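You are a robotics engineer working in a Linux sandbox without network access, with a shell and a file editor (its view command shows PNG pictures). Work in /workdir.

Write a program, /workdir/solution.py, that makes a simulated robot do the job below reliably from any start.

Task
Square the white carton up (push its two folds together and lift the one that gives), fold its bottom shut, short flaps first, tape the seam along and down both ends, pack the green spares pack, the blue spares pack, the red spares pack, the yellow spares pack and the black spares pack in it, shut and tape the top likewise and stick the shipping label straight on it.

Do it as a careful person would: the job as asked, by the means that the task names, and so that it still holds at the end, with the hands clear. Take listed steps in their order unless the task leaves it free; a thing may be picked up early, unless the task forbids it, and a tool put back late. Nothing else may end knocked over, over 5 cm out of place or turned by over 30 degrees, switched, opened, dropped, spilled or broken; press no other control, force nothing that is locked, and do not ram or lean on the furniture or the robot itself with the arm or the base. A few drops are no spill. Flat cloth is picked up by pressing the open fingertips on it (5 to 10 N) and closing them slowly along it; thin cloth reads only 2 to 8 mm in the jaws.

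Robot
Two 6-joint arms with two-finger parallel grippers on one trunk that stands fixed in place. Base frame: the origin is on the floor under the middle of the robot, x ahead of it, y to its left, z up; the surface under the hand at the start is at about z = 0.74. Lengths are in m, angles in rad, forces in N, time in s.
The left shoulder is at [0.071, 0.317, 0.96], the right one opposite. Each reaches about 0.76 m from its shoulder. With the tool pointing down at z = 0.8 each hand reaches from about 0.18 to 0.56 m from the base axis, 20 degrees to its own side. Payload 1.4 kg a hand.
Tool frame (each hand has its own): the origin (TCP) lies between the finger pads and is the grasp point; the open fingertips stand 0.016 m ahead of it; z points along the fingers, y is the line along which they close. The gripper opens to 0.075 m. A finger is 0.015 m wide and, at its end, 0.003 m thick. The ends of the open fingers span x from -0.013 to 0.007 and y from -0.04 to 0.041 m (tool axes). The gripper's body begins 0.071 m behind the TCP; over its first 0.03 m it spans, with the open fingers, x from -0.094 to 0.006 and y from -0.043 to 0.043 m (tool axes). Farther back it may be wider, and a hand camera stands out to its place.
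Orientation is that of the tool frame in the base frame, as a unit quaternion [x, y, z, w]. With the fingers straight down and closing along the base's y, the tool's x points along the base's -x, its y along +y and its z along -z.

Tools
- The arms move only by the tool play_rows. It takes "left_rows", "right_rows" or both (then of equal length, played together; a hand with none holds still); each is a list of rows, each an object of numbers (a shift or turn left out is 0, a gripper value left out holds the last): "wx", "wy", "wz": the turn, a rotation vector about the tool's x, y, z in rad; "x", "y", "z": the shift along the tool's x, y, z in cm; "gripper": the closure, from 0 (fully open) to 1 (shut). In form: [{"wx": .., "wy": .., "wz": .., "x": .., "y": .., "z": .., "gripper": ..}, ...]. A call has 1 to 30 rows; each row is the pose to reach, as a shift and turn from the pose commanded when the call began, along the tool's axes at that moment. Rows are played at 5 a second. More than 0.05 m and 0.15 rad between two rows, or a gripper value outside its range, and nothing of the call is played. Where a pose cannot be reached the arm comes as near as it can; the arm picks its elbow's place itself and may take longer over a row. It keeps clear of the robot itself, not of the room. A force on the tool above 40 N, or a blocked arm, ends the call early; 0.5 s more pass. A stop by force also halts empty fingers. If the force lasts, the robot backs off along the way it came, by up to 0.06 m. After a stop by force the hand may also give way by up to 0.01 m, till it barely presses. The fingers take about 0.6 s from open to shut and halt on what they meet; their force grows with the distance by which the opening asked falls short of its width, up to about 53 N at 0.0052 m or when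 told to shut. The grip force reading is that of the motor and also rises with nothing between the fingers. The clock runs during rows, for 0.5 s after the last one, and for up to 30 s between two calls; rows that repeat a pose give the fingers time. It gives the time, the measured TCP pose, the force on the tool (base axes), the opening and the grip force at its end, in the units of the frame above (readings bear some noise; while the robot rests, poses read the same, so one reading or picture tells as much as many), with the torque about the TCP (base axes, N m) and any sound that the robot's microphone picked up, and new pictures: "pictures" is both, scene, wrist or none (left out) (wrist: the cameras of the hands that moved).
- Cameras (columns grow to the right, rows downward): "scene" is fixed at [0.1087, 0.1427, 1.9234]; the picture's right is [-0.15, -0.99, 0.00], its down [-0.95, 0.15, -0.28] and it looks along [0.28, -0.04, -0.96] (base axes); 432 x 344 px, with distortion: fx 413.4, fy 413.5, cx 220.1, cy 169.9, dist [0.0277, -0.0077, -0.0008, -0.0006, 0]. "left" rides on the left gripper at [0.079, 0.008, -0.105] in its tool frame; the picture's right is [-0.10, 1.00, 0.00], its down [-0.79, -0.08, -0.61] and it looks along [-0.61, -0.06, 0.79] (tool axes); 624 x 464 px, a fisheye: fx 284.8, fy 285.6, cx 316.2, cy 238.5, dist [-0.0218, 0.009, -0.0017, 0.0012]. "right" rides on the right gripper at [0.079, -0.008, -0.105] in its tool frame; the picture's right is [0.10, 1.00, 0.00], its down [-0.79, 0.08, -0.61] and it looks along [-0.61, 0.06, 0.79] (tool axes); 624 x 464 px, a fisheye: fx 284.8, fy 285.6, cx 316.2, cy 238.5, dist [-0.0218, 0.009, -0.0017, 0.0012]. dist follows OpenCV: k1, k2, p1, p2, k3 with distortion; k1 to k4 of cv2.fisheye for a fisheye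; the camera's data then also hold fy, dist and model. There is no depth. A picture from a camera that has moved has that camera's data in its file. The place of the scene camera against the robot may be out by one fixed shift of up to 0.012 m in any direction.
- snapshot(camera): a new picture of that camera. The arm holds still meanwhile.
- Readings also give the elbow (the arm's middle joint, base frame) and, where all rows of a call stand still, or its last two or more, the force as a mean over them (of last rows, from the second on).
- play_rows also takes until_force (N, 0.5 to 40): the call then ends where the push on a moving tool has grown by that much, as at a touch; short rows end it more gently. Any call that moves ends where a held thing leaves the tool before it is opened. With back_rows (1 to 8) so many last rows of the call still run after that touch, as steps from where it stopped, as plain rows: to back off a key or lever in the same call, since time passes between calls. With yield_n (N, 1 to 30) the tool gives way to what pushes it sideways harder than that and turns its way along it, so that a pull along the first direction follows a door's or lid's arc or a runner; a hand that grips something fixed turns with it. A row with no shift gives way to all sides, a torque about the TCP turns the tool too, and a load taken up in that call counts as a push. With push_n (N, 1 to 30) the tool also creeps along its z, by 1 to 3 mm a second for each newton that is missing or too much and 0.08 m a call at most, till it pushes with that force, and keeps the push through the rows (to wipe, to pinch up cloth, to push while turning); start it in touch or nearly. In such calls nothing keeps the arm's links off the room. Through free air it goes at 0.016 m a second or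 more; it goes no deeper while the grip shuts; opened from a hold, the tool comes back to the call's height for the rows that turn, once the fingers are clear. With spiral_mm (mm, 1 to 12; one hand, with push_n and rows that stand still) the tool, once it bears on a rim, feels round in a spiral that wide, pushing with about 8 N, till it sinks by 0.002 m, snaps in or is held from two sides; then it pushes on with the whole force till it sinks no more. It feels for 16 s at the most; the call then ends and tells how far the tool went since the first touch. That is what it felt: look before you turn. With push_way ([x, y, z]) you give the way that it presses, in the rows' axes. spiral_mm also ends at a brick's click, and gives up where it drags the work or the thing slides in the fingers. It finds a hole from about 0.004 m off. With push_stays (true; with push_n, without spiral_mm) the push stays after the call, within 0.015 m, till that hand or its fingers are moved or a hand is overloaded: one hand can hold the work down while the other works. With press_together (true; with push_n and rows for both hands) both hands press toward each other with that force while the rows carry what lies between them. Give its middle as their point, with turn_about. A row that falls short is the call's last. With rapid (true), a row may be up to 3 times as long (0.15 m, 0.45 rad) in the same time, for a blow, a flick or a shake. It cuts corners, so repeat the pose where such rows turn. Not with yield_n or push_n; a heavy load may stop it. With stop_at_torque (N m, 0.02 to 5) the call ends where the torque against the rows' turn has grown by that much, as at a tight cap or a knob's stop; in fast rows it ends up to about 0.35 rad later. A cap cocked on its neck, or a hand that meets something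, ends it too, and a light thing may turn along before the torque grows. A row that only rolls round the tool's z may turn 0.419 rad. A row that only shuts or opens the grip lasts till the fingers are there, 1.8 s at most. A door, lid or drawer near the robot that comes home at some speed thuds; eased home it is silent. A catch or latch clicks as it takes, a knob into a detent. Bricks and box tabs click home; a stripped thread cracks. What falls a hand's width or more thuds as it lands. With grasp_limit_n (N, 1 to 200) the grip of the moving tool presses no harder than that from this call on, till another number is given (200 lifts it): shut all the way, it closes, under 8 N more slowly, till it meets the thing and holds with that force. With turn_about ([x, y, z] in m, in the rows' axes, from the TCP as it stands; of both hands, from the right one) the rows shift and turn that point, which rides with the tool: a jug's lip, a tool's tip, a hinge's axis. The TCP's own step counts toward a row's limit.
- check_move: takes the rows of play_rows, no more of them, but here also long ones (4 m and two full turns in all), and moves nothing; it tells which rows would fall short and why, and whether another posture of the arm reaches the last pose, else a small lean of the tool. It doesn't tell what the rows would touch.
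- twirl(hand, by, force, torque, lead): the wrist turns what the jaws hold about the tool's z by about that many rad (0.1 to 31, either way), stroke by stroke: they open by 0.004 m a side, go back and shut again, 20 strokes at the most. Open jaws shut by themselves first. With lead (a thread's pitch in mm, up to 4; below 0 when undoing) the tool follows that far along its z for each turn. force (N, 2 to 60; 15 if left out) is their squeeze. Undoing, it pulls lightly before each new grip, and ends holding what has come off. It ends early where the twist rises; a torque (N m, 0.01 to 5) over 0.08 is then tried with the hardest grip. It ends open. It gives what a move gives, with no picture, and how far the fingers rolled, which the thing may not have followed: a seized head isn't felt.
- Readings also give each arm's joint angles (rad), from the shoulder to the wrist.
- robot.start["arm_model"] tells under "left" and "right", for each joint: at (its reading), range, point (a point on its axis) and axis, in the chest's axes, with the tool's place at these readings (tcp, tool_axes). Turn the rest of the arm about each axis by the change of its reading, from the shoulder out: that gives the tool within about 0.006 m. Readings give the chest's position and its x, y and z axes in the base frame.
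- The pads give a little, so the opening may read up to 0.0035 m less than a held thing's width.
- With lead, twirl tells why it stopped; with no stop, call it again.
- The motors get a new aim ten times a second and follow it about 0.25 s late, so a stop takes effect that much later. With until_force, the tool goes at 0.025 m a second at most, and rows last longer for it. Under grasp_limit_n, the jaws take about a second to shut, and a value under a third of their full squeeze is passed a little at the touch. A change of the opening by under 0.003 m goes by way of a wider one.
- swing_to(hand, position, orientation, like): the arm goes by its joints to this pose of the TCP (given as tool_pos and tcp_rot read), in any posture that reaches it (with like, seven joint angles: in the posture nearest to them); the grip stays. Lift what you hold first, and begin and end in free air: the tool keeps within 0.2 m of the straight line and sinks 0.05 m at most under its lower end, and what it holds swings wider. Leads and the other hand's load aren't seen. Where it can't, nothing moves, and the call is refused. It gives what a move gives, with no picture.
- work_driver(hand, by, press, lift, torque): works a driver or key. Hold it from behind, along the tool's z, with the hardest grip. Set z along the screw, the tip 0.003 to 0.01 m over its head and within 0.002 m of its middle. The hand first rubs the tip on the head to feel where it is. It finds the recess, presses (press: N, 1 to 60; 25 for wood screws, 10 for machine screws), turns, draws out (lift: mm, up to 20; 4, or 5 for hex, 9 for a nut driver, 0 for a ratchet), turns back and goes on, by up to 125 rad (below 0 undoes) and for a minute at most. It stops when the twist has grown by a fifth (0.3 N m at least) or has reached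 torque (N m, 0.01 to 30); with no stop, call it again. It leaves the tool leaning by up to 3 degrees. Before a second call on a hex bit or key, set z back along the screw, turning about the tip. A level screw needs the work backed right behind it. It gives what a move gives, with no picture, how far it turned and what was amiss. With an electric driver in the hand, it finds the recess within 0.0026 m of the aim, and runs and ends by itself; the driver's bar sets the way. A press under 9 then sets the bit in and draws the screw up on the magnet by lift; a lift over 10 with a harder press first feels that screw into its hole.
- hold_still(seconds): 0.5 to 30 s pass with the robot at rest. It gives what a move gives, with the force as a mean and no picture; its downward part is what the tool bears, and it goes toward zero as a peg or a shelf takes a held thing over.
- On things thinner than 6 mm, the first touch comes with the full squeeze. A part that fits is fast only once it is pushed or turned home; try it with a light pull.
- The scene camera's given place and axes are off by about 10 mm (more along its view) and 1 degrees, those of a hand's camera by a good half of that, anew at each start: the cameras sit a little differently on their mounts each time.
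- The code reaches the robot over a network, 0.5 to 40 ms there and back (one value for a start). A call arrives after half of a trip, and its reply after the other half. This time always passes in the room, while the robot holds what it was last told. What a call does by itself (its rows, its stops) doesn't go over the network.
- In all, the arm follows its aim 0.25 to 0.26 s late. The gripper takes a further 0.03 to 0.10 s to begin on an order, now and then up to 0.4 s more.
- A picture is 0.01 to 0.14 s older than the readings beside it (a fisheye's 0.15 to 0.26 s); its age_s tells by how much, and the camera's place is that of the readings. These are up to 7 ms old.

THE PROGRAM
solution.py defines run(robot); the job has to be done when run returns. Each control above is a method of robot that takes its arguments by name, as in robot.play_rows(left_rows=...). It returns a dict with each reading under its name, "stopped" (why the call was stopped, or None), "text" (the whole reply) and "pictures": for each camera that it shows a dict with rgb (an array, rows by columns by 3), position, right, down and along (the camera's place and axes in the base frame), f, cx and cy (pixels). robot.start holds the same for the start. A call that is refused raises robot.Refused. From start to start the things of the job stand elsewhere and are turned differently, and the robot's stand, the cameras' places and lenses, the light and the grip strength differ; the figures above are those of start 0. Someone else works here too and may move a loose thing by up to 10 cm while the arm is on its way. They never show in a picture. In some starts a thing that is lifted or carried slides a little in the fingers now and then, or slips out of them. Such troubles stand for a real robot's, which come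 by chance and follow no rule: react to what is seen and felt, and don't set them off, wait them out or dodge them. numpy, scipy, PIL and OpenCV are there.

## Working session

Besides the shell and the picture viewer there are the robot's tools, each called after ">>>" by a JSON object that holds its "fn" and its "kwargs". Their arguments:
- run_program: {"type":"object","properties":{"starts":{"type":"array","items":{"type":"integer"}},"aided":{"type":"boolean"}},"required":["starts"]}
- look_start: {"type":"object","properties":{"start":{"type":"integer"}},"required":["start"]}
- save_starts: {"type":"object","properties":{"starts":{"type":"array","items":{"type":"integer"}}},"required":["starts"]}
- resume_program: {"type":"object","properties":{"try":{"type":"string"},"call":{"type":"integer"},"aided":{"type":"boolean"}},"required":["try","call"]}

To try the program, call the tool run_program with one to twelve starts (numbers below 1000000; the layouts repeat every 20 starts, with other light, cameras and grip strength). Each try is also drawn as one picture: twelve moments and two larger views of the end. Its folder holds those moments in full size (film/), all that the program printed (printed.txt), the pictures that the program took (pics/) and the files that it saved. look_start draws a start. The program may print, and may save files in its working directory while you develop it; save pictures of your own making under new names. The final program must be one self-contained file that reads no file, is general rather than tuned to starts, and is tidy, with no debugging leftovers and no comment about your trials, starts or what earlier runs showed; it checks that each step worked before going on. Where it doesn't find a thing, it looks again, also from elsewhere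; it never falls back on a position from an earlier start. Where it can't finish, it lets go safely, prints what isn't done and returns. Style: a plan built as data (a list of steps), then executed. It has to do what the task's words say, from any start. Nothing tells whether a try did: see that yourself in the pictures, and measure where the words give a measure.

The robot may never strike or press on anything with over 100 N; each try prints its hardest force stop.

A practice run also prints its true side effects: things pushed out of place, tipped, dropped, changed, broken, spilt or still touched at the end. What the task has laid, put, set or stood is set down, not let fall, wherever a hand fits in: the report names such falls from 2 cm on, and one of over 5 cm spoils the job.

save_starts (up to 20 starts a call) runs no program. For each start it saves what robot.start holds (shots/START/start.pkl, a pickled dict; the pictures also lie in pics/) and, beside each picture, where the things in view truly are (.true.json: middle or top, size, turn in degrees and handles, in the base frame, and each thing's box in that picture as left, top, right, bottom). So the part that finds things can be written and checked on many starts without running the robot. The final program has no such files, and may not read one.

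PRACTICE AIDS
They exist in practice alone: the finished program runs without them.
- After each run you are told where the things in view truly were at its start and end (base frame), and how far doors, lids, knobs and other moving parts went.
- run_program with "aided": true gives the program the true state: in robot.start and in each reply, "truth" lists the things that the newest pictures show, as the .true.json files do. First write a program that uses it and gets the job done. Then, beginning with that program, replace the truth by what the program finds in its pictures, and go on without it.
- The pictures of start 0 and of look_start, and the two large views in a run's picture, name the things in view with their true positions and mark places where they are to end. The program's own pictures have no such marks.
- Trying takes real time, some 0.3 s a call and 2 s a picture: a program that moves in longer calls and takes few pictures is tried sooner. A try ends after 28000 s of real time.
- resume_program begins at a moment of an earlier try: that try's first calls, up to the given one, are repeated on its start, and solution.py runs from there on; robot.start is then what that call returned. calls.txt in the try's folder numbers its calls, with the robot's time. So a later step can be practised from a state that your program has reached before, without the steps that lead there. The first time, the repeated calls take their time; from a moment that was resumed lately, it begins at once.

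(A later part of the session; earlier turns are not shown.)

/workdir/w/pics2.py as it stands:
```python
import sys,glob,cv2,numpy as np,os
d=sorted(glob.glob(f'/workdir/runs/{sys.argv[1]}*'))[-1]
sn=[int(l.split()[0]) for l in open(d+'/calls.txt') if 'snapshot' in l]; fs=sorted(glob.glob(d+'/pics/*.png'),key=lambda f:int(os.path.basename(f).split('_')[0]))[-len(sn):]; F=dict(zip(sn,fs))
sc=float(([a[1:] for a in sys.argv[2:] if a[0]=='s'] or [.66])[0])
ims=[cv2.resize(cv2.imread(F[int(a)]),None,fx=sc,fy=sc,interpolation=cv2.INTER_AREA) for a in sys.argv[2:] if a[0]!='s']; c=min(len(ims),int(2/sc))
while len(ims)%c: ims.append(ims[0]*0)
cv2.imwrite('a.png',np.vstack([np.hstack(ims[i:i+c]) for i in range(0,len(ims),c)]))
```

View /workdir/w/a.png

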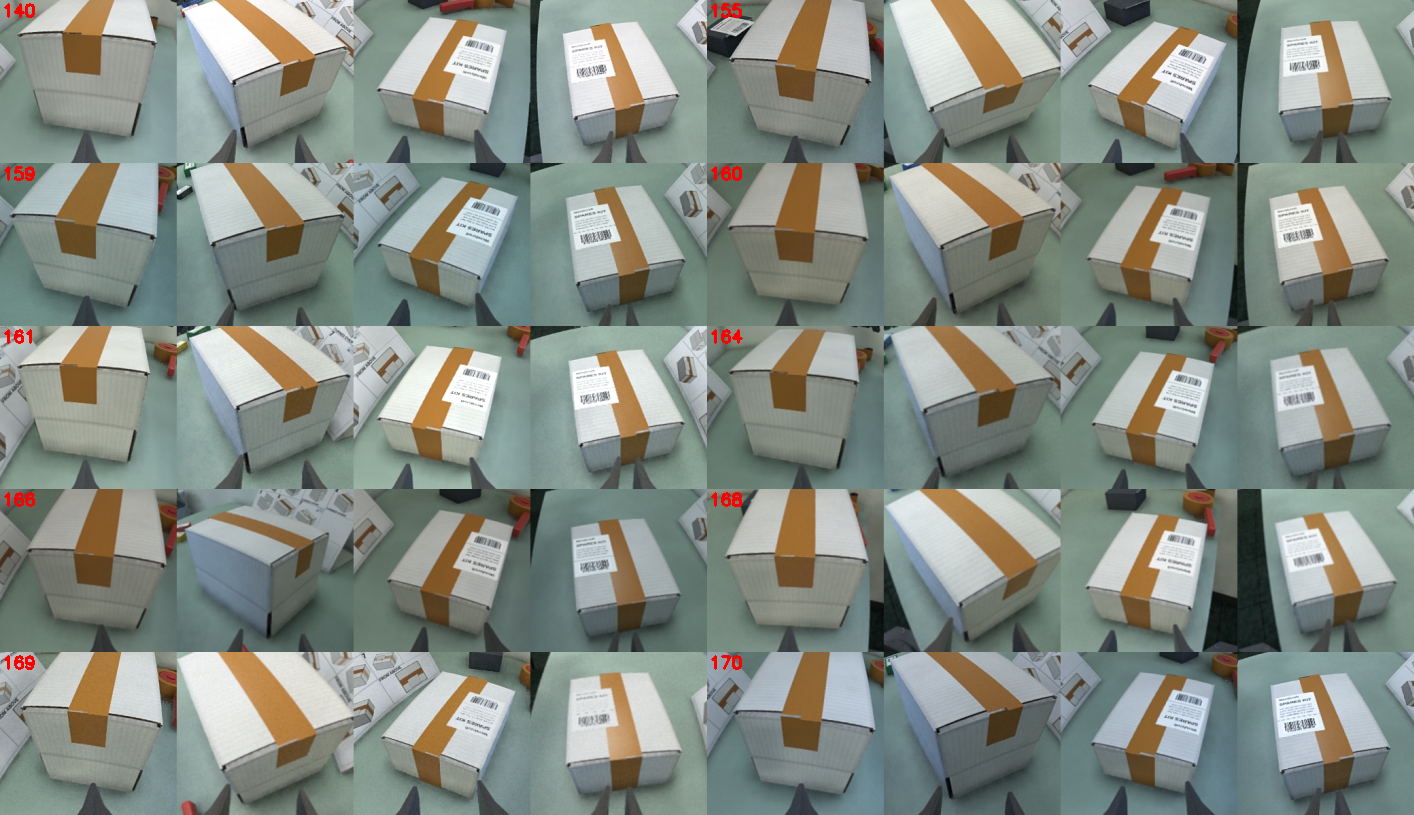

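>>> {"fn": "run_program", "kwargs": {"starts": [165,167,171,172,173,174,176,177,182,183]}}

```text
start 165: the program ran to its end; ended at 1106 s after 557 calls; force stops 0; side effects: none; picture: runs/125_start165/film.png
truly, at the start (base frame, m): spares pack middle [0.611, 0.331, 0.76], turned 113.0 degrees; white carton inside top [0.317, 0.139, 0.828], turned -102.0 degrees; spares pack middle [0.429, 0.353, 0.756], turned 57.0 degrees; spares pack middle [0.487, 0.529, 0.753], turned 34.0 degrees; spares pack middle [0.517, 0.347, 0.755], turned 99.0 degrees; spares pack middle [0.298, 0.328, 0.752], turned 51.0 degrees; shipping label middle [0.392, -0.433, 0.815], turned -80.0 degrees; white carton back bottom flap middle [0.234, -0.017, 0.752], turned to 0.0 degrees (shut 90.0, open 0.0); white carton back wall middle [0.326, -0.036, 0.752], turned to 178.0 degrees (shut 90.0, open 0.0); white carton front bottom flap middle [0.268, 0.149, 0.742], turned to 0.0 degrees (shut 90.0, open 0.0); white carton left bottom flap middle [0.279, 0.183, 0.749], turned to 0.0 degrees (shut 90.0, open 0.0); white carton back top flap middle [0.418, -0.055, 0.752], turned to 0.0 degrees (shut 90.0, open 0.0); white carton left wall middle [0.367, 0.165, 0.749], turned to 2.0 degrees (shut 90.0, open 0.0); white carton front top flap middle [0.452, 0.111, 0.742], turned to 0.0 degrees (shut 90.0, open 0.0); white carton left top flap middle [0.456, 0.146, 0.749], turned to 0.0 degrees (shut 90.0, open 0.0); red tape gun middle [0.413, -0.256, 0.769], turned 2.0 degrees
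truly, at the end (base frame, m): white carton middle [0.49, 0.004, 0.792], turned -91.0 degrees; shipping label middle [0.36, 0.007, 0.845], turned -3.0 degrees; label feeder middle [0.417, -0.429, 0.777], turned -80.0 degrees; red tape gun middle [0.408, -0.257, 0.769], turned 3.0 degrees; white carton right wall middle [0.401, -0.119, 0.792], turned to 88.3 degrees (shut 90.0, open 0.0); white carton left wall middle [0.405, 0.125, 0.792], turned to 88.3 degrees (shut 90.0, open 0.0); white carton right top flap middle [0.401, -0.075, 0.839], turned to 89.9 degrees (shut 90.0, open 0.0); white carton left top flap middle [0.406, 0.082, 0.839], turned to 89.9 degrees (shut 90.0, open 0.0); white carton back top flap middle [0.36, 0.002, 0.843], turned to 90.2 degrees (shut 90.0, open 0.0); white carton back wall middle [0.316, 0.002, 0.792], turned to 91.7 degrees (shut 90.0, open 0.0); white carton front top flap middle [0.447, 0.005, 0.843], turned to 90.1 degrees (shut 90.0, open 0.0)
truly, parts that move: white carton back bottom flap turns from 90 (shut) to 0 (open) degrees: 0 at the start, 0 to 90.3 on the way, 90 at the end; white carton back wall turns from 90 (shut) to 0 (open) degrees: 178 at the start, 45.2 to 178 on the way, 91.7 at the end; white carton front bottom flap turns from 90 (shut) to 0 (open) degrees: 0 at the start, 0 to 90.3 on the way, 90 at the end; white carton left bottom flap turns from 90 (shut) to 0 (open) degrees: 0 at the start, 0 to 134.4 on the way, 89.7 at the end; white carton back top flap turns from 90 (shut) to 0 (open) degrees: 0 at the start, 0 to 90.3 on the way, 90.2 at the end; white carton left wall turns from 90 (shut) to 0 (open) degrees: 2 at the start, 2 to 105.3 on the way, 88.3 at the end; white carton front top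 flap turns from 90 (shut) to 0 (open) degrees: 0 at the start, -3.7 to 90.3 on the way, 90.1 at the end; white carton left top flap turns from 90 (shut) to 0 (open) degrees: 0 at the start, -0.4 to 126.2 on the way, 89.9 at the end
Trouble: the move was stopped: stopped in row 4 (left hand): the held thing left the tool; the commanded pose is now the measured one.
The carton is packed, taped and labelled.

start 167: the program ran to its end; ended at 1124 s after 569 calls; force stops 0; side effects: none; picture: runs/125_start167/film.png
truly, at the start (base frame, m): spares pack middle [0.524, 0.335, 0.76], turned -82.0 degrees; white carton inside top [0.404, 0.14, 0.828], turned -88.0 degrees; spares pack middle [0.687, 0.169, 0.756], turned -109.0 degrees; spares pack middle [0.721, 0.377, 0.753], turned -85.0 degrees; spares pack middle [0.418, 0.417, 0.755], turned 96.0 degrees; spares pack middle [0.531, 0.447, 0.752], turned -174.0 degrees; shipping label middle [0.538, -0.437, 0.815], turned -89.0 degrees; white carton back bottom flap middle [0.36, -0.031, 0.752], turned to 0.0 degrees (shut 90.0, open 0.0); white carton back wall middle [0.454, -0.028, 0.752], turned to 178.0 degrees (shut 90.0, open 0.0); white carton front bottom flap middle [0.355, 0.139, 0.742], turned to 0.0 degrees (shut 90.0, open 0.0); white carton left bottom flap middle [0.358, 0.174, 0.749], turned to 0.0 degrees (shut 90.0, open 0.0); white carton left wall middle [0.448, 0.177, 0.749], turned to 2.0 degrees (shut 90.0, open 0.0); white carton back top flap middle [0.548, -0.025, 0.752], turned to 0.0 degrees (shut 90.0, open 0.0); white carton front top flap middle [0.543, 0.145, 0.742], turned to 0.0 degrees (shut 90.0, open 0.0); white carton left top flap middle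 [0.538, 0.18, 0.749], turned to 0.0 degrees (shut 90.0, open 0.0); red tape gun middle [0.513, -0.256, 0.769], turned 2.0 degrees
truly, at the end (base frame, m): white carton middle [0.521, 0.046, 0.792], turned -91.0 degrees; shipping label middle [0.392, 0.047, 0.845], turned -2.0 degrees; white carton left top flap middle [0.437, 0.123, 0.839], turned to 89.9 degrees (shut 90.0, open 0.0); white carton left wall middle [0.437, 0.166, 0.792], turned to 87.8 degrees (shut 90.0, open 0.0); white carton back top flap middle [0.39, 0.042, 0.843], turned to 90.1 degrees (shut 90.0, open 0.0); red tape gun middle [0.512, -0.259, 0.769], turned 2.0 degrees; white carton right wall middle [0.431, -0.077, 0.792], turned to 87.8 degrees (shut 90.0, open 0.0); white carton back wall middle [0.347, 0.044, 0.792], turned to 92.2 degrees (shut 90.0, open 0.0); white carton right top flap middle [0.43, -0.034, 0.839], turned to 89.9 degrees (shut 90.0, open 0.0); label feeder middle [0.564, -0.437, 0.777], turned -89.0 degrees; white carton front top flap middle [0.477, 0.047, 0.843], turned to 90.1 degrees (shut 90.0, open 0.0)
truly, parts that move: white carton back bottom flap turns from 90 (shut) to 0 (open) degrees: 0 at the start, 0 to 90.3 on the way, 90 at the end; white carton back wall turns from 90 (shut) to 0 (open) degrees: 178 at the start, 45 to 178 on the way, 92.2 at the end; white carton front bottom flap turns from 90 (shut) to 0 (open) degrees: 0 at the start, 0 to 90.3 on the way, 90 at the end; white carton left bottom flap turns from 90 (shut) to 0 (open) degrees: 0 at the start, -0.9 to 130.1 on the way, 89.7 at the end; white carton left wall turns from 90 (shut) to 0 (open) degrees: 2 at the start, 2 to 106.1 on the way, 87.8 at the end; white carton back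 top flap turns from 90 (shut) to 0 (open) degrees: 0 at the start, -0.3 to 90.3 on the way, 90.1 at the end; white carton front top flap turns from 90 (shut) to 0 (open) degrees: 0 at the start, 0 to 90.3 on the way, 90.1 at the end; white carton left top flap turns from 90 (shut) to 0 (open) degrees: 0 at the start, -0.5 to 124.7 on the way, 89.9 at the end
The carton is packed, taped and labelled.

start 171: the program ran to its end; ended at 1108 s after 558 calls; force stops 0; side effects: none; picture: runs/125_start171/film.png
truly, at the start (base frame, m): white carton middle [0.387, 0.027, 0.742], turned -76.0 degrees; spares pack middle [0.529, 0.239, 0.76], turned -45.0 degrees; white carton inside top [0.343, 0.016, 0.828], turned -76.0 degrees; spares pack middle [0.365, 0.226, 0.756], turned -71.0 degrees; spares pack middle [0.519, 0.378, 0.753], turned 66.0 degrees; spares pack middle [0.413, 0.315, 0.755], turned 174.0 degrees; spares pack middle [0.635, 0.281, 0.752], turned 71.0 degrees; shipping label middle [0.52, -0.524, 0.815], turned -98.0 degrees; red tape gun middle [0.463, -0.356, 0.769], turned 2.0 degrees; white carton right bottom flap middle [0.35, -0.194, 0.745], turned to -0.0 degrees (shut 90.0, open 0.0); white carton back bottom flap middle [0.338, -0.161, 0.752], turned to 0.0 degrees (shut 90.0, open 0.0); label feeder middle [0.545, -0.528, 0.777], turned -98.0 degrees; white carton back wall middle [0.429, -0.138, 0.752], turned to 178.0 degrees (shut 90.0, open 0.0); white carton back top flap middle [0.52, -0.114, 0.752], turned to 0.0 degrees (shut 90.0, open 0.0)
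truly, at the end (base frame, m): white carton middle [0.515, 0.002, 0.792], turned -91.0 degrees; shipping label middle [0.387, 0.003, 0.845], turned -2.0 degrees; red tape gun middle [0.469, -0.357, 0.769], turned 4.0 degrees; white carton left wall middle [0.43, 0.124, 0.792], turned to 89.0 degrees (shut 90.0, open 0.0); white carton right wall middle [0.426, -0.12, 0.792], turned to 89.0 degrees (shut 90.0, open 0.0); white carton left top flap middle [0.43, 0.08, 0.839], turned to 89.9 degrees (shut 90.0, open 0.0); white carton right top flap middle [0.426, -0.077, 0.839], turned to 89.9 degrees (shut 90.0, open 0.0); white carton back top flap middle [0.384, 0.001, 0.843], turned to 90.1 degrees (shut 90.0, open 0.0); white carton back wall middle [0.341, 0.001, 0.792], turned to 91.0 degrees (shut 90.0, open 0.0); label feeder middle [0.545, -0.528, 0.777], turned -98.0 degrees; white carton front top flap middle [0.472, 0.002, 0.843], turned to 90.1 degrees (shut 90.0, open 0.0)
truly, parts that move: white carton right bottom flap turns from 90 (shut) to 0 (open) degrees: -0 at the start, -0.6 to 132.5 on the way, 89.7 at the end; white carton back bottom flap turns from 90 (shut) to 0 (open) degrees: 0 at the start, 0 to 90.3 on the way, 90 at the end; white carton back wall turns from 90 (shut) to 0 (open) degrees: 178 at the start, 45 to 178 on the way, 91 at the end; white carton back top flap turns from 90 (shut) to 0 (open) degrees: 0 at the start, 0 to 90.3 on the way, 90.1 at the end; white carton left wall turns from 90 (shut) to 0 (open) degrees: 2 at the start, 2 to 106.8 on the way, 89 at the end; white carton left bottom flap turns from 90 (shut) to 0 (open) degrees: 0 at the start, -0.9 to 135.2 on the way, 89.7 at the end; white carton left top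 flap turns from 90 (shut) to 0 (open) degrees: 0 at the start, -0.2 to 126.2 on the way, 89.9 at the end; white carton front bottom flap turns from 90 (shut) to 0 (open) degrees: 0 at the start, 0 to 90.3 on the way, 90 at the end
Trouble: the red was not where it had been.
The carton is packed, taped and labelled.

start 172: the program ran to its end; ended at 774 s after 425 calls; force stops 1, the hardest at 40 N; side effects: none; picture: runs/125_start172/film.png
truly, at the start (base frame, m): spares pack middle [0.336, 0.244, 0.76], turned -137.0 degrees; white carton inside top [0.4, 0.045, 0.828], turned -104.0 degrees; spares pack middle [0.618, 0.227, 0.756], turned -146.0 degrees; spares pack middle [0.673, 0.117, 0.753], turned -49.0 degrees; spares pack middle [0.508, 0.221, 0.755], turned -60.0 degrees; spares pack middle [0.475, 0.342, 0.752], turned -31.0 degrees; shipping label middle [0.563, -0.516, 0.815], turned -123.0 degrees; white carton back bottom flap middle [0.311, -0.108, 0.752], turned to 0.0 degrees (shut 90.0, open 0.0); white carton back wall middle [0.402, -0.13, 0.752], turned to 178.0 degrees (shut 90.0, open 0.0); white carton left bottom flap middle [0.364, 0.09, 0.749], turned to 0.0 degrees (shut 90.0, open 0.0); white carton front bottom flap middle [0.352, 0.057, 0.742], turned to 0.0 degrees (shut 90.0, open 0.0); white carton left wall middle [0.452, 0.069, 0.749], turned to 2.0 degrees (shut 90.0, open 0.0); white carton back top flap middle [0.493, -0.153, 0.752], turned to 0.0 degrees (shut 90.0, open 0.0); white carton left top flap middle [0.539, 0.047, 0.749], turned to 0.0 degrees (shut 90.0, open 0.0); white carton front top flap middle [0.534, 0.012, 0.742], turned to 0.0 degrees (shut 90.0, open 0.0); red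 tape gun middle [0.463, -0.356, 0.769], turned 2.0 degrees
truly, at the end (base frame, m): white carton middle [0.379, -0.058, 0.876], turned -80.0 degrees; spares pack middle [0.302, 0.372, 0.76], turned -89.0 degrees; white carton inside top [0.464, -0.043, 0.921], turned -80.0 degrees; spares pack middle [0.401, 0.447, 0.756], turned -180.0 degrees; spares pack middle [0.575, 0.226, 0.753], turned -90.0 degrees; spares pack middle [0.525, 0.447, 0.755], turned -30.0 degrees; spares pack middle [0.528, 0.348, 0.752], turned -90.0 degrees; shipping label middle [0.563, -0.516, 0.815], turned -123.0 degrees; red tape gun middle [0.338, -0.435, 0.767], turned -9.0 degrees; white carton right wall middle [0.485, -0.163, 0.876], turned to 89.8 degrees (shut 90.0, open 0.0); white carton right bottom flap middle [0.478, -0.12, 0.925], turned to 87.6 degrees (shut 90.0, open 0.0); white carton front bottom flap middle [0.412, -0.052, 0.953], turned to 53.0 degrees (shut 90.0, open 0.0); white carton left wall middle [0.443, 0.077, 0.876], turned to 89.8 degrees (shut 90.0, open 0.0); white carton right top flap middle [0.485, -0.163, 0.787], turned to 0.0 degrees (shut 90.0, open 0.0); white carton left bottom flap middle [0.45, 0.035, 0.925], turned to 87.6 degrees (shut 90.0, open 0.0); white carton front top flap middle [0.378, -0.058, 0.783], turned to -0.1 degrees (shut 90.0, open 0.0)
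truly, parts that move: white carton back bottom flap turns from 90 (shut) to 0 (open) degrees: 0 at the start, 0 to 90.3 on the way, 53.2 at the end; white carton back wall turns from 90 (shut) to 0 (open) degrees: 178 at the start, 45 to 178 on the way, 90.2 at the end; white carton left bottom flap turns from 90 (shut) to 0 (open) degrees: 0 at the start, -0.2 to 134.9 on the way, 87.6 at the end; white carton front bottom flap turns from 90 (shut) to 0 (open) degrees: 0 at the start, 0 to 90.3 on the way, 53 at the end; white carton left wall turns from 90 (shut) to 0 (open) degrees: 2 at the start, 2 to 108.1 on the way, 89.8 at the end; white carton back top flap turns from 90 (shut) to 0 (open) degrees: 0 at the start, 0 to 2.8 on the way, 1.3 at the end; white carton left top flap turns from 90 (shut) to 0 (open) degrees: 0 at the start, 0 to 0 on the way, -0 at the end; white carton front top flap turns from 90 (shut) to 0 (open) degrees: 0 at the start, -1.6 to 1.5 on the way, -0.1 at the end
Trouble: the move was stopped: stopped in row 21 (right hand): the held thing left the tool; the commanded pose is now the measured one.
Trouble: the gun was not where it had been.
Trouble: the gun was not where it had been.
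Trouble: the right hand has not got down round the gun.
Trouble: the gun was not where it had been.
Trouble: the gun was not where it had been.
Trouble: the right hand has not got down round the gun.
Trouble: the move was stopped: stopped in row 6 (right hand): the force on the tool passed its limit at 40 N (the readings are from after the stop); the commanded pose is now the measured one.
Not done: tape the bottom; lay the carton on its side; stand the carton on its bottom; pack the green spares pack; pack the blue spares pack; pack the red spares pack; pack the yellow spares pack; pack the black spares pack; move the carton to where its top is shut; fold the short top flaps; fold the long top flaps; tape the top; move the carton to where it is labelled; peel the shipping label off its feeder; lay the shipping label on the carton; press the shipping label down; put the tape gun back; take the hands clear.

start 173: the program ran to its end; ended at 1108 s after 567 calls; force stops 1, the hardest at 45 N; side effects: none; picture: runs/125_start173/film.png
truly, at the start (base frame, m): white carton middle [0.348, 0.044, 0.742], turned -70.0 degrees; spares pack middle [0.398, 0.254, 0.76], turned 84.0 degrees; white carton inside top [0.306, 0.029, 0.828], turned -70.0 degrees; spares pack middle [0.274, 0.279, 0.756], turned -115.0 degrees; spares pack middle [0.511, 0.389, 0.753], turned 78.0 degrees; spares pack middle [0.374, 0.421, 0.755], turned 114.0 degrees; spares pack middle [0.534, 0.289, 0.752], turned 71.0 degrees; shipping label middle [0.424, -0.53, 0.815], turned -91.0 degrees; white carton front bottom flap middle [0.259, 0.012, 0.742], turned to 0.0 degrees (shut 90.0, open 0.0); white carton left bottom flap middle [0.251, 0.047, 0.749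], turned to 0.0 degrees (shut 90.0, open 0.0); white carton back bottom flap middle [0.317, -0.148, 0.752], turned to 0.0 degrees (shut 90.0, open 0.0); white carton left wall middle [0.336, 0.077, 0.749], turned to 2.0 degrees (shut 90.0, open 0.0); white carton back wall middle [0.405, -0.116, 0.752], turned to 178.0 degrees (shut 90.0, open 0.0); white carton front top flap middle [0.436, 0.076, 0.742], turned to 0.0 degrees (shut 90.0, open 0.0); white carton left top flap middle [0.42, 0.108, 0.749], turned to 0.0 degrees (shut 90.0, open 0.0); white carton back top flap middle [0.494, -0.084, 0.752], turned to 0.0 degrees (shut 90.0, open 0.0)
truly, at the end (base frame, m): white carton middle [0.513, 0.005, 0.792], turned -91.0 degrees; shipping label middle [0.39, 0.0, 0.845], turned 1.0 degrees; red tape gun middle [0.362, -0.357, 0.769], turned 4.0 degrees; white carton left wall middle [0.428, 0.125, 0.792], turned to 87.9 degrees (shut 90.0, open 0.0); white carton right wall middle [0.424, -0.119, 0.792], turned to 87.9 degrees (shut 90.0, open 0.0); white carton left top flap middle [0.429, 0.082, 0.839], turned to 89.9 degrees (shut 90.0, open 0.0); white carton right top flap middle [0.423, -0.076, 0.839], turned to 89.9 degrees (shut 90.0, open 0.0); label feeder middle [0.45, -0.531, 0.777], turned -91.0 degrees; white carton back top flap middle [0.382, 0.001, 0.843], turned to 90.2 degrees (shut 90.0, open 0.0); white carton back wall middle [0.339, 0.002, 0.792], turned to 92.1 degrees (shut 90.0, open 0.0); white carton front top flap middle [0.469, 0.005, 0.843], turned to 90.1 degrees (shut 90.0, open 0.0)
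truly, parts that move: white carton front bottom flap turns from 90 (shut) to 0 (open) degrees: 0 at the start, 0 to 90.3 on the way, 90 at the end; white carton left bottom flap turns from 90 (shut) to 0 (open) degrees: 0 at the start, -0.3 to 132.8 on the way, 89.7 at the end; white carton back bottom flap turns from 90 (shut) to 0 (open) degrees: 0 at the start, 0 to 90.3 on the way, 90 at the end; white carton left wall turns from 90 (shut) to 0 (open) degrees: 2 at the start, 2 to 107.9 on the way, 87.9 at the end; white carton back wall turns from 90 (shut) to 0 (open) degrees: 178 at the start, 45.6 to 178 on the way, 92.1 at the end; white carton front top flap turns from 90 (shut) to 0 (open) degrees: 0 at the start, -3.6 to 90.3 on the way, 90.1 at the end; white carton left top flap turns from 90 (shut) to 0 (open) degrees: 0 at the start, -0.1 to 124.5 on the way, 89.9 at the end; white carton back top flap turns from 90 (shut) to 0 (open) degrees: 0 at the start, 0 to 90.3 on the way, 90.2 at the end
Trouble: the move was stopped: stopped in row 3 (left hand): the force on the tool passed its limit at 45 N (the readings are from after the stop); the commanded pose is now the measured one.
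The carton is packed, taped and labelled.

start 174: the program ran to its end; ended at 1211 s after 602 calls; force stops 0; side effects: none; picture: runs/125_start174/film.png
truly, at the start (base frame, m): white carton middle [0.401, 0.047, 0.742], turned -83.0 degrees; spares pack middle [0.748, 0.166, 0.76], turned 138.0 degrees; white carton inside top [0.357, 0.042, 0.828], turned -83.0 degrees; spares pack middle [0.435, 0.371, 0.756], turned 169.0 degrees; spares pack middle [0.497, 0.253, 0.753], turned -84.0 degrees; spares pack middle [0.663, 0.379, 0.755], turned -27.0 degrees; spares pack middle [0.674, 0.271, 0.752], turned 68.0 degrees; shipping label middle [0.682, -0.541, 0.815], turned -65.0 degrees; white carton back bottom flap middle [0.327, -0.132, 0.752], turned to 0.0 degrees (shut 90.0, open 0.0); white carton back wall middle [0.42, -0.121, 0.752], turned to 178.0 degrees (shut 90.0, open 0.0); white carton front bottom flap middle [0.308, 0.037, 0.742], turned to 0.0 degrees (shut 90.0, open 0.0); white carton left bottom flap middle [0.308, 0.072, 0.749], turned to 0.0 degrees (shut 90.0, open 0.0); white carton back top flap middle [0.514, -0.111, 0.752], turned to 0.0 degrees (shut 90.0, open 0.0); white carton left wall middle [0.397, 0.082, 0.749], turned to 2.0 degrees (shut 90.0, open 0.0); white carton front top flap middle [0.494, 0.058, 0.742], turned to 0.0 degrees (shut 90.0, open 0.0); white carton left top flap middle [0.486, 0.093, 0.749], turned to 0.0 degrees (shut 90.0, open 0.0)
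truly, at the end (base frame, m): white carton middle [0.515, 0.004, 0.792], turned -91.0 degrees; shipping label middle [0.387, 0.004, 0.845], turned -2.0 degrees; white carton left wall middle [0.431, 0.124, 0.792], turned to 87.8 degrees (shut 90.0, open 0.0); white carton right wall middle [0.425, -0.12, 0.792], turned to 87.8 degrees (shut 90.0, open 0.0); white carton left top flap middle [0.431, 0.081, 0.839], turned to 89.9 degrees (shut 90.0, open 0.0); white carton right top flap middle [0.425, -0.076, 0.839], turned to 89.9 degrees (shut 90.0, open 0.0); red tape gun middle [0.511, -0.358, 0.769], turned 4.0 degrees; white carton back top flap middle [0.384, 0.0, 0.843], turned to 90.2 degrees (shut 90.0, open 0.0); white carton back wall middle [0.341, 0.001, 0.792], turned to 92.2 degrees (shut 90.0, open 0.0); white carton front top flap middle [0.472, 0.004, 0.843], turned to 90.1 degrees (shut 90.0, open 0.0)
truly, parts that move: white carton back bottom flap turns from 90 (shut) to 0 (open) degrees: 0 at the start, -1.1 to 90.3 on the way, 90 at the end; white carton back wall turns from 90 (shut) to 0 (open) degrees: 178 at the start, 45.8 to 178 on the way, 92.2 at the end; white carton front bottom flap turns from 90 (shut) to 0 (open) degrees: 0 at the start, -1.5 to 90.3 on the way, 90 at the end; white carton left bottom flap turns from 90 (shut) to 0 (open) degrees: 0 at the start, -0.9 to 132.2 on the way, 89.7 at the end; white carton back top flap turns from 90 (shut) to 0 (open) degrees: 0 at the start, -0.9 to 90.3 on the way, 90.2 at the end; white carton left wall turns from 90 (shut) to 0 (open) degrees: 2 at the start, 2 to 104.2 on the way, 87.8 at the end; white carton front top flap turns from 90 (shut) to 0 (open) degrees: 0 at the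 start, -5.2 to 90.3 on the way, 90.1 at the end; white carton left top flap turns from 90 (shut) to 0 (open) degrees: 0 at the start, -0.6 to 126.2 on the way, 89.9 at the end
The carton is packed, taped and labelled.

start 176: the program ran to its end; ended at 1213 s after 601 calls; force stops 0; side effects: none; picture: runs/125_start176/film.png
truly, at the start (base frame, m): spares pack middle [0.686, 0.369, 0.76], turned 11.0 degrees; white carton inside top [0.434, 0.145, 0.828], turned -70.0 degrees; spares pack middle [0.485, 0.375, 0.756], turned -86.0 degrees; spares pack middle [0.682, 0.24, 0.753], turned -3.0 degrees; spares pack middle [0.391, 0.522, 0.755], turned -72.0 degrees; spares pack middle [0.704, 0.141, 0.752], turned 159.0 degrees; shipping label middle [0.635, -0.356, 0.815], turned -96.0 degrees; white carton left bottom flap middle [0.38, 0.163, 0.749], turned to 0.0 degrees (shut 90.0, open 0.0); white carton back bottom flap middle [0.445, -0.031, 0.752], turned to 0.0 degrees (shut 90.0, open 0.0); white carton front bottom flap middle [0.388, 0.128, 0.742], turned to 0.0 degrees (shut 90.0, open 0.0); white carton left wall middle [0.464, 0.193, 0.749], turned to 2.0 degrees (shut 90.0, open 0.0); white carton left top flap middle [0.549, 0.224, 0.749], turned to 0.0 degrees (shut 90.0, open 0.0); white carton back wall middle [0.534, 0.0, 0.752], turned to 178.0 degrees (shut 90.0, open 0.0); white carton front top flap middle [0.564, 0.192, 0.742], turned to 0.0 degrees (shut 90.0, open 0.0); red tape gun middle [0.513, -0.206, 0.769], turned 2.0 degrees; white carton back top flap middle [0.622, 0.032, 0.752], turned to 0.0 degrees (shut 90.0, open 0.0)
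truly, at the end (base frame, m): white carton middle [0.508, 0.003, 0.792], turned -90.0 degrees; shipping label middle [0.379, 0.005, 0.845], turned 0.0 degrees; white carton left wall middle [0.421, 0.124, 0.792], turned to 89.3 degrees (shut 90.0, open 0.0); white carton right wall middle [0.421, -0.12, 0.792], turned to 89.3 degrees (shut 90.0, open 0.0); white carton left top flap middle [0.421, 0.08, 0.839], turned to 89.9 degrees (shut 90.0, open 0.0); white carton right top flap middle [0.421, -0.077, 0.839], turned to 89.9 degrees (shut 90.0, open 0.0); white carton back top flap middle [0.378, 0.001, 0.843], turned to 90.2 degrees (shut 90.0, open 0.0); red tape gun middle [0.523, -0.206, 0.769], turned 3.0 degrees; white carton back wall middle [0.334, 0.001, 0.792], turned to 90.7 degrees (shut 90.0, open 0.0); white carton front top flap middle [0.465, 0.003, 0.843], turned to 90.1 degrees (shut 90.0, open 0.0)
truly, parts that move: white carton left bottom flap turns from 90 (shut) to 0 (open) degrees: 0 at the start, 0 to 136.5 on the way, 89.7 at the end; white carton back bottom flap turns from 90 (shut) to 0 (open) degrees: 0 at the start, 0 to 90.3 on the way, 90 at the end; white carton front bottom flap turns from 90 (shut) to 0 (open) degrees: 0 at the start, 0 to 90.3 on the way, 90 at the end; white carton left wall turns from 90 (shut) to 0 (open) degrees: 2 at the start, 2 to 106.8 on the way, 89.3 at the end; white carton left top flap turns from 90 (shut) to 0 (open) degrees: 0 at the start, -0.5 to 126.2 on the way, 89.9 at the end; white carton back wall turns from 90 (shut) to 0 (open) degrees: 178 at the start, 45 to 178 on the way, 90.7 at the end; white carton front top flap turns from 90 (shut) to 0 (open) degrees: 0 at the start, -2.9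 to 90.3 on the way, 90.1 at the end; white carton back top flap turns from 90 (shut) to 0 (open) degrees: 0 at the start, 0 to 90.3 on the way, 90.2 at the end
The carton is packed, taped and labelled.

start 177: the program ran to its end; ended at 1102 s after 568 calls; force stops 0; side effects: none; picture: runs/125_start177/film.png
truly, at the start (base frame, m): white carton middle [0.391, 0.057, 0.742], turned -82.0 degrees; spares pack middle [0.561, 0.27, 0.76], turned 7.0 degrees; white carton inside top [0.347, 0.05, 0.828], turned -82.0 degrees; spares pack middle [0.33, 0.349, 0.756], turned 180.0 degrees; spares pack middle [0.537, 0.373, 0.753], turned 146.0 degrees; spares pack middle [0.471, 0.262, 0.755], turned 79.0 degrees; spares pack middle [0.353, 0.268, 0.752], turned 124.0 degrees; shipping label middle [0.667, -0.457, 0.815], turned -125.0 degrees; white carton back bottom flap middle [0.323, -0.125, 0.752], turned to 0.0 degrees (shut 90.0, open 0.0); white carton front bottom flap middle [0.298, 0.043, 0.742], turned to 0.0 degrees (shut 90.0, open 0.0); white carton left bottom flap middle [0.297, 0.078, 0.749], turned to 0.0 degrees (shut 90.0, open 0.0); white carton back wall middle [0.416, -0.111, 0.752], turned to 178.0 degrees (shut 90.0, open 0.0); white carton left wall middle [0.386, 0.092, 0.749], turned to 2.0 degrees (shut 90.0, open 0.0); white carton back top flap middle [0.509, -0.097, 0.752], turned to 0.0 degrees (shut 90.0, open 0.0); white carton front top flap middle [0.484, 0.071, 0.742], turned to 0.0 degrees (shut 90.0, open 0.0); white carton left top flap middle [0.475, 0.105, 0.749], turned to 0.0 degrees (shut 90.0, open 0.0)
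truly, at the end (base frame, m): white carton middle [0.51, 0.004, 0.792], turned -92.0 degrees; shipping label middle [0.385, 0.007, 0.845], turned -3.0 degrees; red tape gun middle [0.463, -0.306, 0.769], turned 2.0 degrees; white carton left wall middle [0.427, 0.125, 0.792], turned to 87.8 degrees (shut 90.0, open 0.0); white carton right wall middle [0.419, -0.118, 0.792], turned to 87.8 degrees (shut 90.0, open 0.0); white carton left top flap middle [0.427, 0.082, 0.839], turned to 89.9 degrees (shut 90.0, open 0.0); white carton right top flap middle [0.419, -0.075, 0.839], turned to 89.9 degrees (shut 90.0, open 0.0); white carton back top flap middle [0.38, 0.002, 0.843], turned to 90.1 degrees (shut 90.0, open 0.0); white carton back wall middle [0.336, 0.003, 0.792], turned to 92.2 degrees (shut 90.0, open 0.0); white carton front top flap middle [0.467, 0.005, 0.843], turned to 90.1 degrees (shut 90.0, open 0.0)
truly, parts that move: white carton back bottom flap turns from 90 (shut) to 0 (open) degrees: 0 at the start, 0 to 90.3 on the way, 90 at the end; white carton front bottom flap turns from 90 (shut) to 0 (open) degrees: 0 at the start, 0 to 90.3 on the way, 90 at the end; white carton left bottom flap turns from 90 (shut) to 0 (open) degrees: 0 at the start, -0.6 to 130.1 on the way, 89.7 at the end; white carton back wall turns from 90 (shut) to 0 (open) degrees: 178 at the start, 45.9 to 178 on the way, 92.2 at the end; white carton left wall turns from 90 (shut) to 0 (open) degrees: 2 at the start, 2 to 103.5 on the way, 87.8 at the end; white carton back top flap turns from 90 (shut) to 0 (open) degrees: 0 at the start, 0 to 90.3 on the way, 90.1 at the end; white carton front top flap turns from 90 (shut) to 0 (open) degrees: 0 at the start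, -5.4 to 90.3 on the way, 90.1 at the end; white carton left top flap turns from 90 (shut) to 0 (open) degrees: 0 at the start, -0.7 to 125.9 on the way, 89.9 at the end
Trouble: the move was stopped: stopped in row 6 (left hand): the held thing left the tool; the commanded pose is now the measured one.
The carton is packed, taped and labelled.

start 182: the program ran to its end; ended at 1493 s after 735 calls; force stops 2, the hardest at 41 N; side effects: none; picture: runs/125_start182/film.png
truly, at the start (base frame, m): spares pack middle [0.42, 0.562, 0.76], turned -155.0 degrees; white carton inside top [0.274, 0.261, 0.828], turned -70.0 degrees; spares pack middle [0.294, 0.673, 0.756], turned 10.0 degrees; spares pack middle [0.522, 0.347, 0.753], turned 129.0 degrees; spares pack middle [0.214, 0.456, 0.755], turned 88.0 degrees; spares pack middle [0.564, 0.203, 0.752], turned -30.0 degrees; shipping label middle [0.353, -0.316, 0.815], turned -89.0 degrees; white carton back bottom flap middle [0.287, 0.085, 0.752], turned to 0.0 degrees (shut 90.0, open 0.0); white carton back wall middle [0.375, 0.118, 0.752], turned to 178.0 degrees (shut 90.0, open 0.0); white carton left wall middle [0.303, 0.31, 0.749], turned to 2.0 degrees (shut 90.0, open 0.0); white carton left bottom flap middle [0.219, 0.278, 0.749], turned to 0.0 degrees (shut 90.0, open 0.0); white carton front bottom flap middle [0.228, 0.244, 0.742], turned to 0.0 degrees (shut 90.0, open 0.0); red tape gun middle [0.364, -0.156, 0.769], turned 2.0 degrees; white carton left top flap middle [0.387, 0.341, 0.749], turned to 0.0 degrees (shut 90.0, open 0.0); white carton front top flap middle [0.403, 0.31, 0.742], turned to 0.0 degrees (shut 90.0, open 0.0); white carton back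 top flap middle [0.463, 0.15, 0.752], turned to 0.0 degrees (shut 90.0, open 0.0)
truly, at the end (base frame, m): white carton middle [0.573, 0.086, 0.792], turned -91.0 degrees; shipping label middle [0.441, 0.076, 0.845], turned -1.0 degrees; label feeder middle [0.376, -0.315, 0.777], turned -91.0 degrees; red tape gun middle [0.351, -0.153, 0.769], turned -2.0 degrees; white carton left top flap middle [0.488, 0.163, 0.839], turned to 89.9 degrees (shut 90.0, open 0.0); white carton left wall middle [0.488, 0.207, 0.792], turned to 88.3 degrees (shut 90.0, open 0.0); white carton back top flap middle [0.442, 0.083, 0.843], turned to 90.2 degrees (shut 90.0, open 0.0); white carton back wall middle [0.399, 0.084, 0.792], turned to 91.7 degrees (shut 90.0, open 0.0); white carton front top flap middle [0.529, 0.086, 0.843], turned to 90.1 degrees (shut 90.0, open 0.0); white carton right wall middle [0.484, -0.037, 0.792], turned to 88.3 degrees (shut 90.0, open 0.0); white carton right top flap middle [0.483, 0.006, 0.839], turned to 89.9 degrees (shut 90.0, open 0.0)
truly, parts that move: white carton back bottom flap turns from 90 (shut) to 0 (open) degrees: 0 at the start, 0 to 90.3 on the way, 90 at the end; white carton back wall turns from 90 (shut) to 0 (open) degrees: 178 at the start, 46.2 to 178 on the way, 91.7 at the end; white carton left wall turns from 90 (shut) to 0 (open) degrees: 2 at the start, 2 to 105.2 on the way, 88.3 at the end; white carton left bottom flap turns from 90 (shut) to 0 (open) degrees: 0 at the start, 0 to 135.4 on the way, 89.7 at the end; white carton front bottom flap turns from 90 (shut) to 0 (open) degrees: 0 at the start, 0 to 90.3 on the way, 90 at the end; white carton left top flap turns from 90 (shut) to 0 (open) degrees: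 0 at the start, -0.1 to 126.2 on the way, 89.9 at the end; white carton front top flap turns from 90 (shut) to 0 (open) degrees: 0 at the start, -3.5 to 90.3 on the way, 90.1 at the end; white carton back top flap turns from 90 (shut) to 0 (open) degrees: 0 at the start, 0 to 90.3 on the way, 90.2 at the end
Trouble: the move was stopped: stopped in row 3 (right hand): the held thing left the tool; the commanded pose is now the measured one.
Trouble: the gun was not where it had been.
Trouble: the gun was not where it had been.
Trouble: the gun was not where it had been.
Trouble: the move was stopped: stopped in row 6 (right hand): the force on the tool passed its limit at 41 N (the readings are from after the stop); the commanded pose is now the measured one.
Trouble: the move was stopped: stopped in row 6 (right hand): the force on the tool passed its limit at 41 N (the readings are from after the stop); the commanded pose is now the measured one.
The carton is packed, taped and labelled.

start 183: the program ran to its end; ended at 1123 s after 560 calls; force stops 0; side effects: none; picture: runs/125_start183/film.png
truly, at the start (base frame, m): white carton middle [0.352, 0.189, 0.742], turned -90.0 degrees; spares pack middle [0.381, 0.397, 0.76], turned -114.0 degrees; white carton inside top [0.307, 0.188, 0.828], turned -90.0 degrees; spares pack middle [0.284, 0.377, 0.756], turned 81.0 degrees; spares pack middle [0.508, 0.479, 0.753], turned 25.0 degrees; spares pack middle [0.318, 0.532, 0.755], turned 76.0 degrees; spares pack middle [0.526, 0.184, 0.752], turned -98.0 degrees; shipping label middle [0.406, -0.4, 0.815], turned -109.0 degrees; label feeder middle [0.431, -0.408, 0.777], turned -109.0 degrees; red tape gun middle [0.363,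 -0.206, 0.769], turned 2.0 degrees; white carton left bottom flap middle [0.262, 0.223, 0.749], turned to 0.0 degrees (shut 90.0, open 0.0); white carton left wall middle [0.352, 0.224, 0.749], turned to 2.0 degrees (shut 90.0, open 0.0); white carton front bottom flap middle [0.258, 0.188, 0.742], turned to 0.0 degrees (shut 90.0, open 0.0); white carton left top flap middle [0.441, 0.225, 0.749], turned to 0.0 degrees (shut 90.0, open 0.0); white carton front top flap middle [0.446, 0.19, 0.742], turned to 0.0 degrees (shut 90.0, open 0.0); white carton right wall middle [0.353, -0.016, 0.745], turned to 2.0 degrees (shut 90.0, open 0.0)
truly, at the end (base frame, m): white carton middle [0.57, 0.046, 0.792], turned -90.0 degrees; shipping label middle [0.443, 0.047, 0.845], turned -1.0 degrees; label feeder middle [0.431, -0.408, 0.777], turned -109.0 degrees; red tape gun middle [0.365, -0.206, 0.769], turned 3.0 degrees; white carton left top flap middle [0.485, 0.124, 0.839], turned to 89.9 degrees (shut 90.0, open 0.0); white carton left wall middle [0.485, 0.167, 0.792], turned to 88.8 degrees (shut 90.0, open 0.0); white carton back top flap middle [0.44, 0.044, 0.843], turned to 90.2 degrees (shut 90.0, open 0.0); white carton back wall middle [0.397, 0.044, 0.792], turned to 91.2 degrees (shut 90.0, open 0.0); white carton right wall middle [0.483, -0.077, 0.792], turned to 88.8 degrees (shut 90.0, open 0.0); white carton right top flap middle [0.482, -0.034, 0.839], turned to 89.9 degrees (shut 90.0, open 0.0); white carton front top flap middle [0.527, 0.046, 0.843], turned to 90.1 degrees (shut 90.0, open 0.0)
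truly, parts that move: white carton left bottom flap turns from 90 (shut) to 0 (open) degrees: 0 at the start, -0.7 to 134.9 on the way, 89.7 at the end; white carton left wall turns from 90 (shut) to 0 (open) degrees: 2 at the start, 2 to 105.8 on the way, 88.8 at the end; white carton front bottom flap turns from 90 (shut) to 0 (open) degrees: 0 at the start, 0 to 90.3 on the way, 90 at the end; white carton left top flap turns from 90 (shut) to 0 (open) degrees: 0 at the start, 0 to 126.2 on the way, 89.9 at the end; white carton front top flap turns from 90 (shut) to 0 (open) degrees: 0 at the start, -4.3 to 90.3 on the way, 90.1 at the end; white carton right wall turns from 90 (shut) to 0 (open) degrees: 2 at the start, 2 to 135 on the way, 88.8 at the end; white carton back bottom flap turns from 90 (shut) to 0 (open) degrees: 0 at the start, 0 to 90.3 on the way, 90 at the end; white carton right top flap turns from 90 (shut) to 0 (open) degrees: -0 at the start, -0 to 124.2 on the way, 89.9 at the end
Trouble: the gun is not in the right hand.
Trouble: the carton was not where it had been.
The carton is packed, taped and labelled.
```

```bash
cd /workdir/w; python - <<'E'
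for s in ('172','182','173'):
    L=[l.split() for l in open(f'/workdir/runs/125_start{s}/calls.txt')]
    print(s,''.join({'play_rows':'p','snapshot':' S'+l[0]+' ','hold_still':'','swing_to':'W'}.get(l[3],l[3]) for l in L if (s!='173' and int(l[0])>265 and int(l[0])<(700 if s=='172' else 700))or(s=='173' and l[3]=='swing_to')).replace('  ',' '))
    if s=='173': print([l[0] for l in L if l[3]=='swing_to'])
E
```

```text
172 ppp S270 pp S274 ppppWppWppp S287 p S290 ppp S295 ppp S300 S301 ppp S306 pp S310 ppp S315 S316 ppp S321 ppppppppp S332 pp S336 pppppppp S346 p S349 p S352 ppp S357 S358 ppp S363 pppppp S371 S372 ppp S377 p S380 ppp S385 S386 ppp S391 p S394 ppp S399 S400 ppp S405 pppppp S413 S414 ppp S419 pWppWp
182 ppp S270 pppp S276 pppppppppppppppppp S296 S297 p S300 S301 pppp S307 S308 p S311 S312 pppp S318 S319 pppp S325 ppppp S332 pppppppp S342 ppppp S349 pppppppp S359 ppppp S366 ppppppppp S377 ppppppppp S388 ppppp S395 pppppppp S405 ppppp S412 ppppppp S421 S422 pppppp S430 S431 pp S435 S436 pppp S443 S444 pp S448 S449 pppppppppppppppppppppppppp S477 pp S481 pppppWppWpp S494 ppp S499 S500 ppp S505 p S508 ppp S513 S514 pppp S520 ppppppppp S531 pppp S537 p S540 pppppp S548 S549 pp S553 pppppppp S563 pp S567 S568 p S571 S572 ppppp S579 S580 p S583 S584 pp S588 S589 pppppp S597 pp S601 ppppp S608 pppp S614 ppppppppppppppppppp S635 S636 pp S640 S641 p S644 S645 pppp S651 S652 pppp S658 pppppppp S668 pppppppppp S680 S681 pppppp S689 S690 pppp S696 pp
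173 WWWWWW
['1', '2', '129', '130', '167', '168']
```

```bash
cd /workdir/w; python pics2.py 125_start172 287 290 295 306 310 321 332 336 346 349 352 363 377 380 405 419 s0.5
```

```text
(no output)
```

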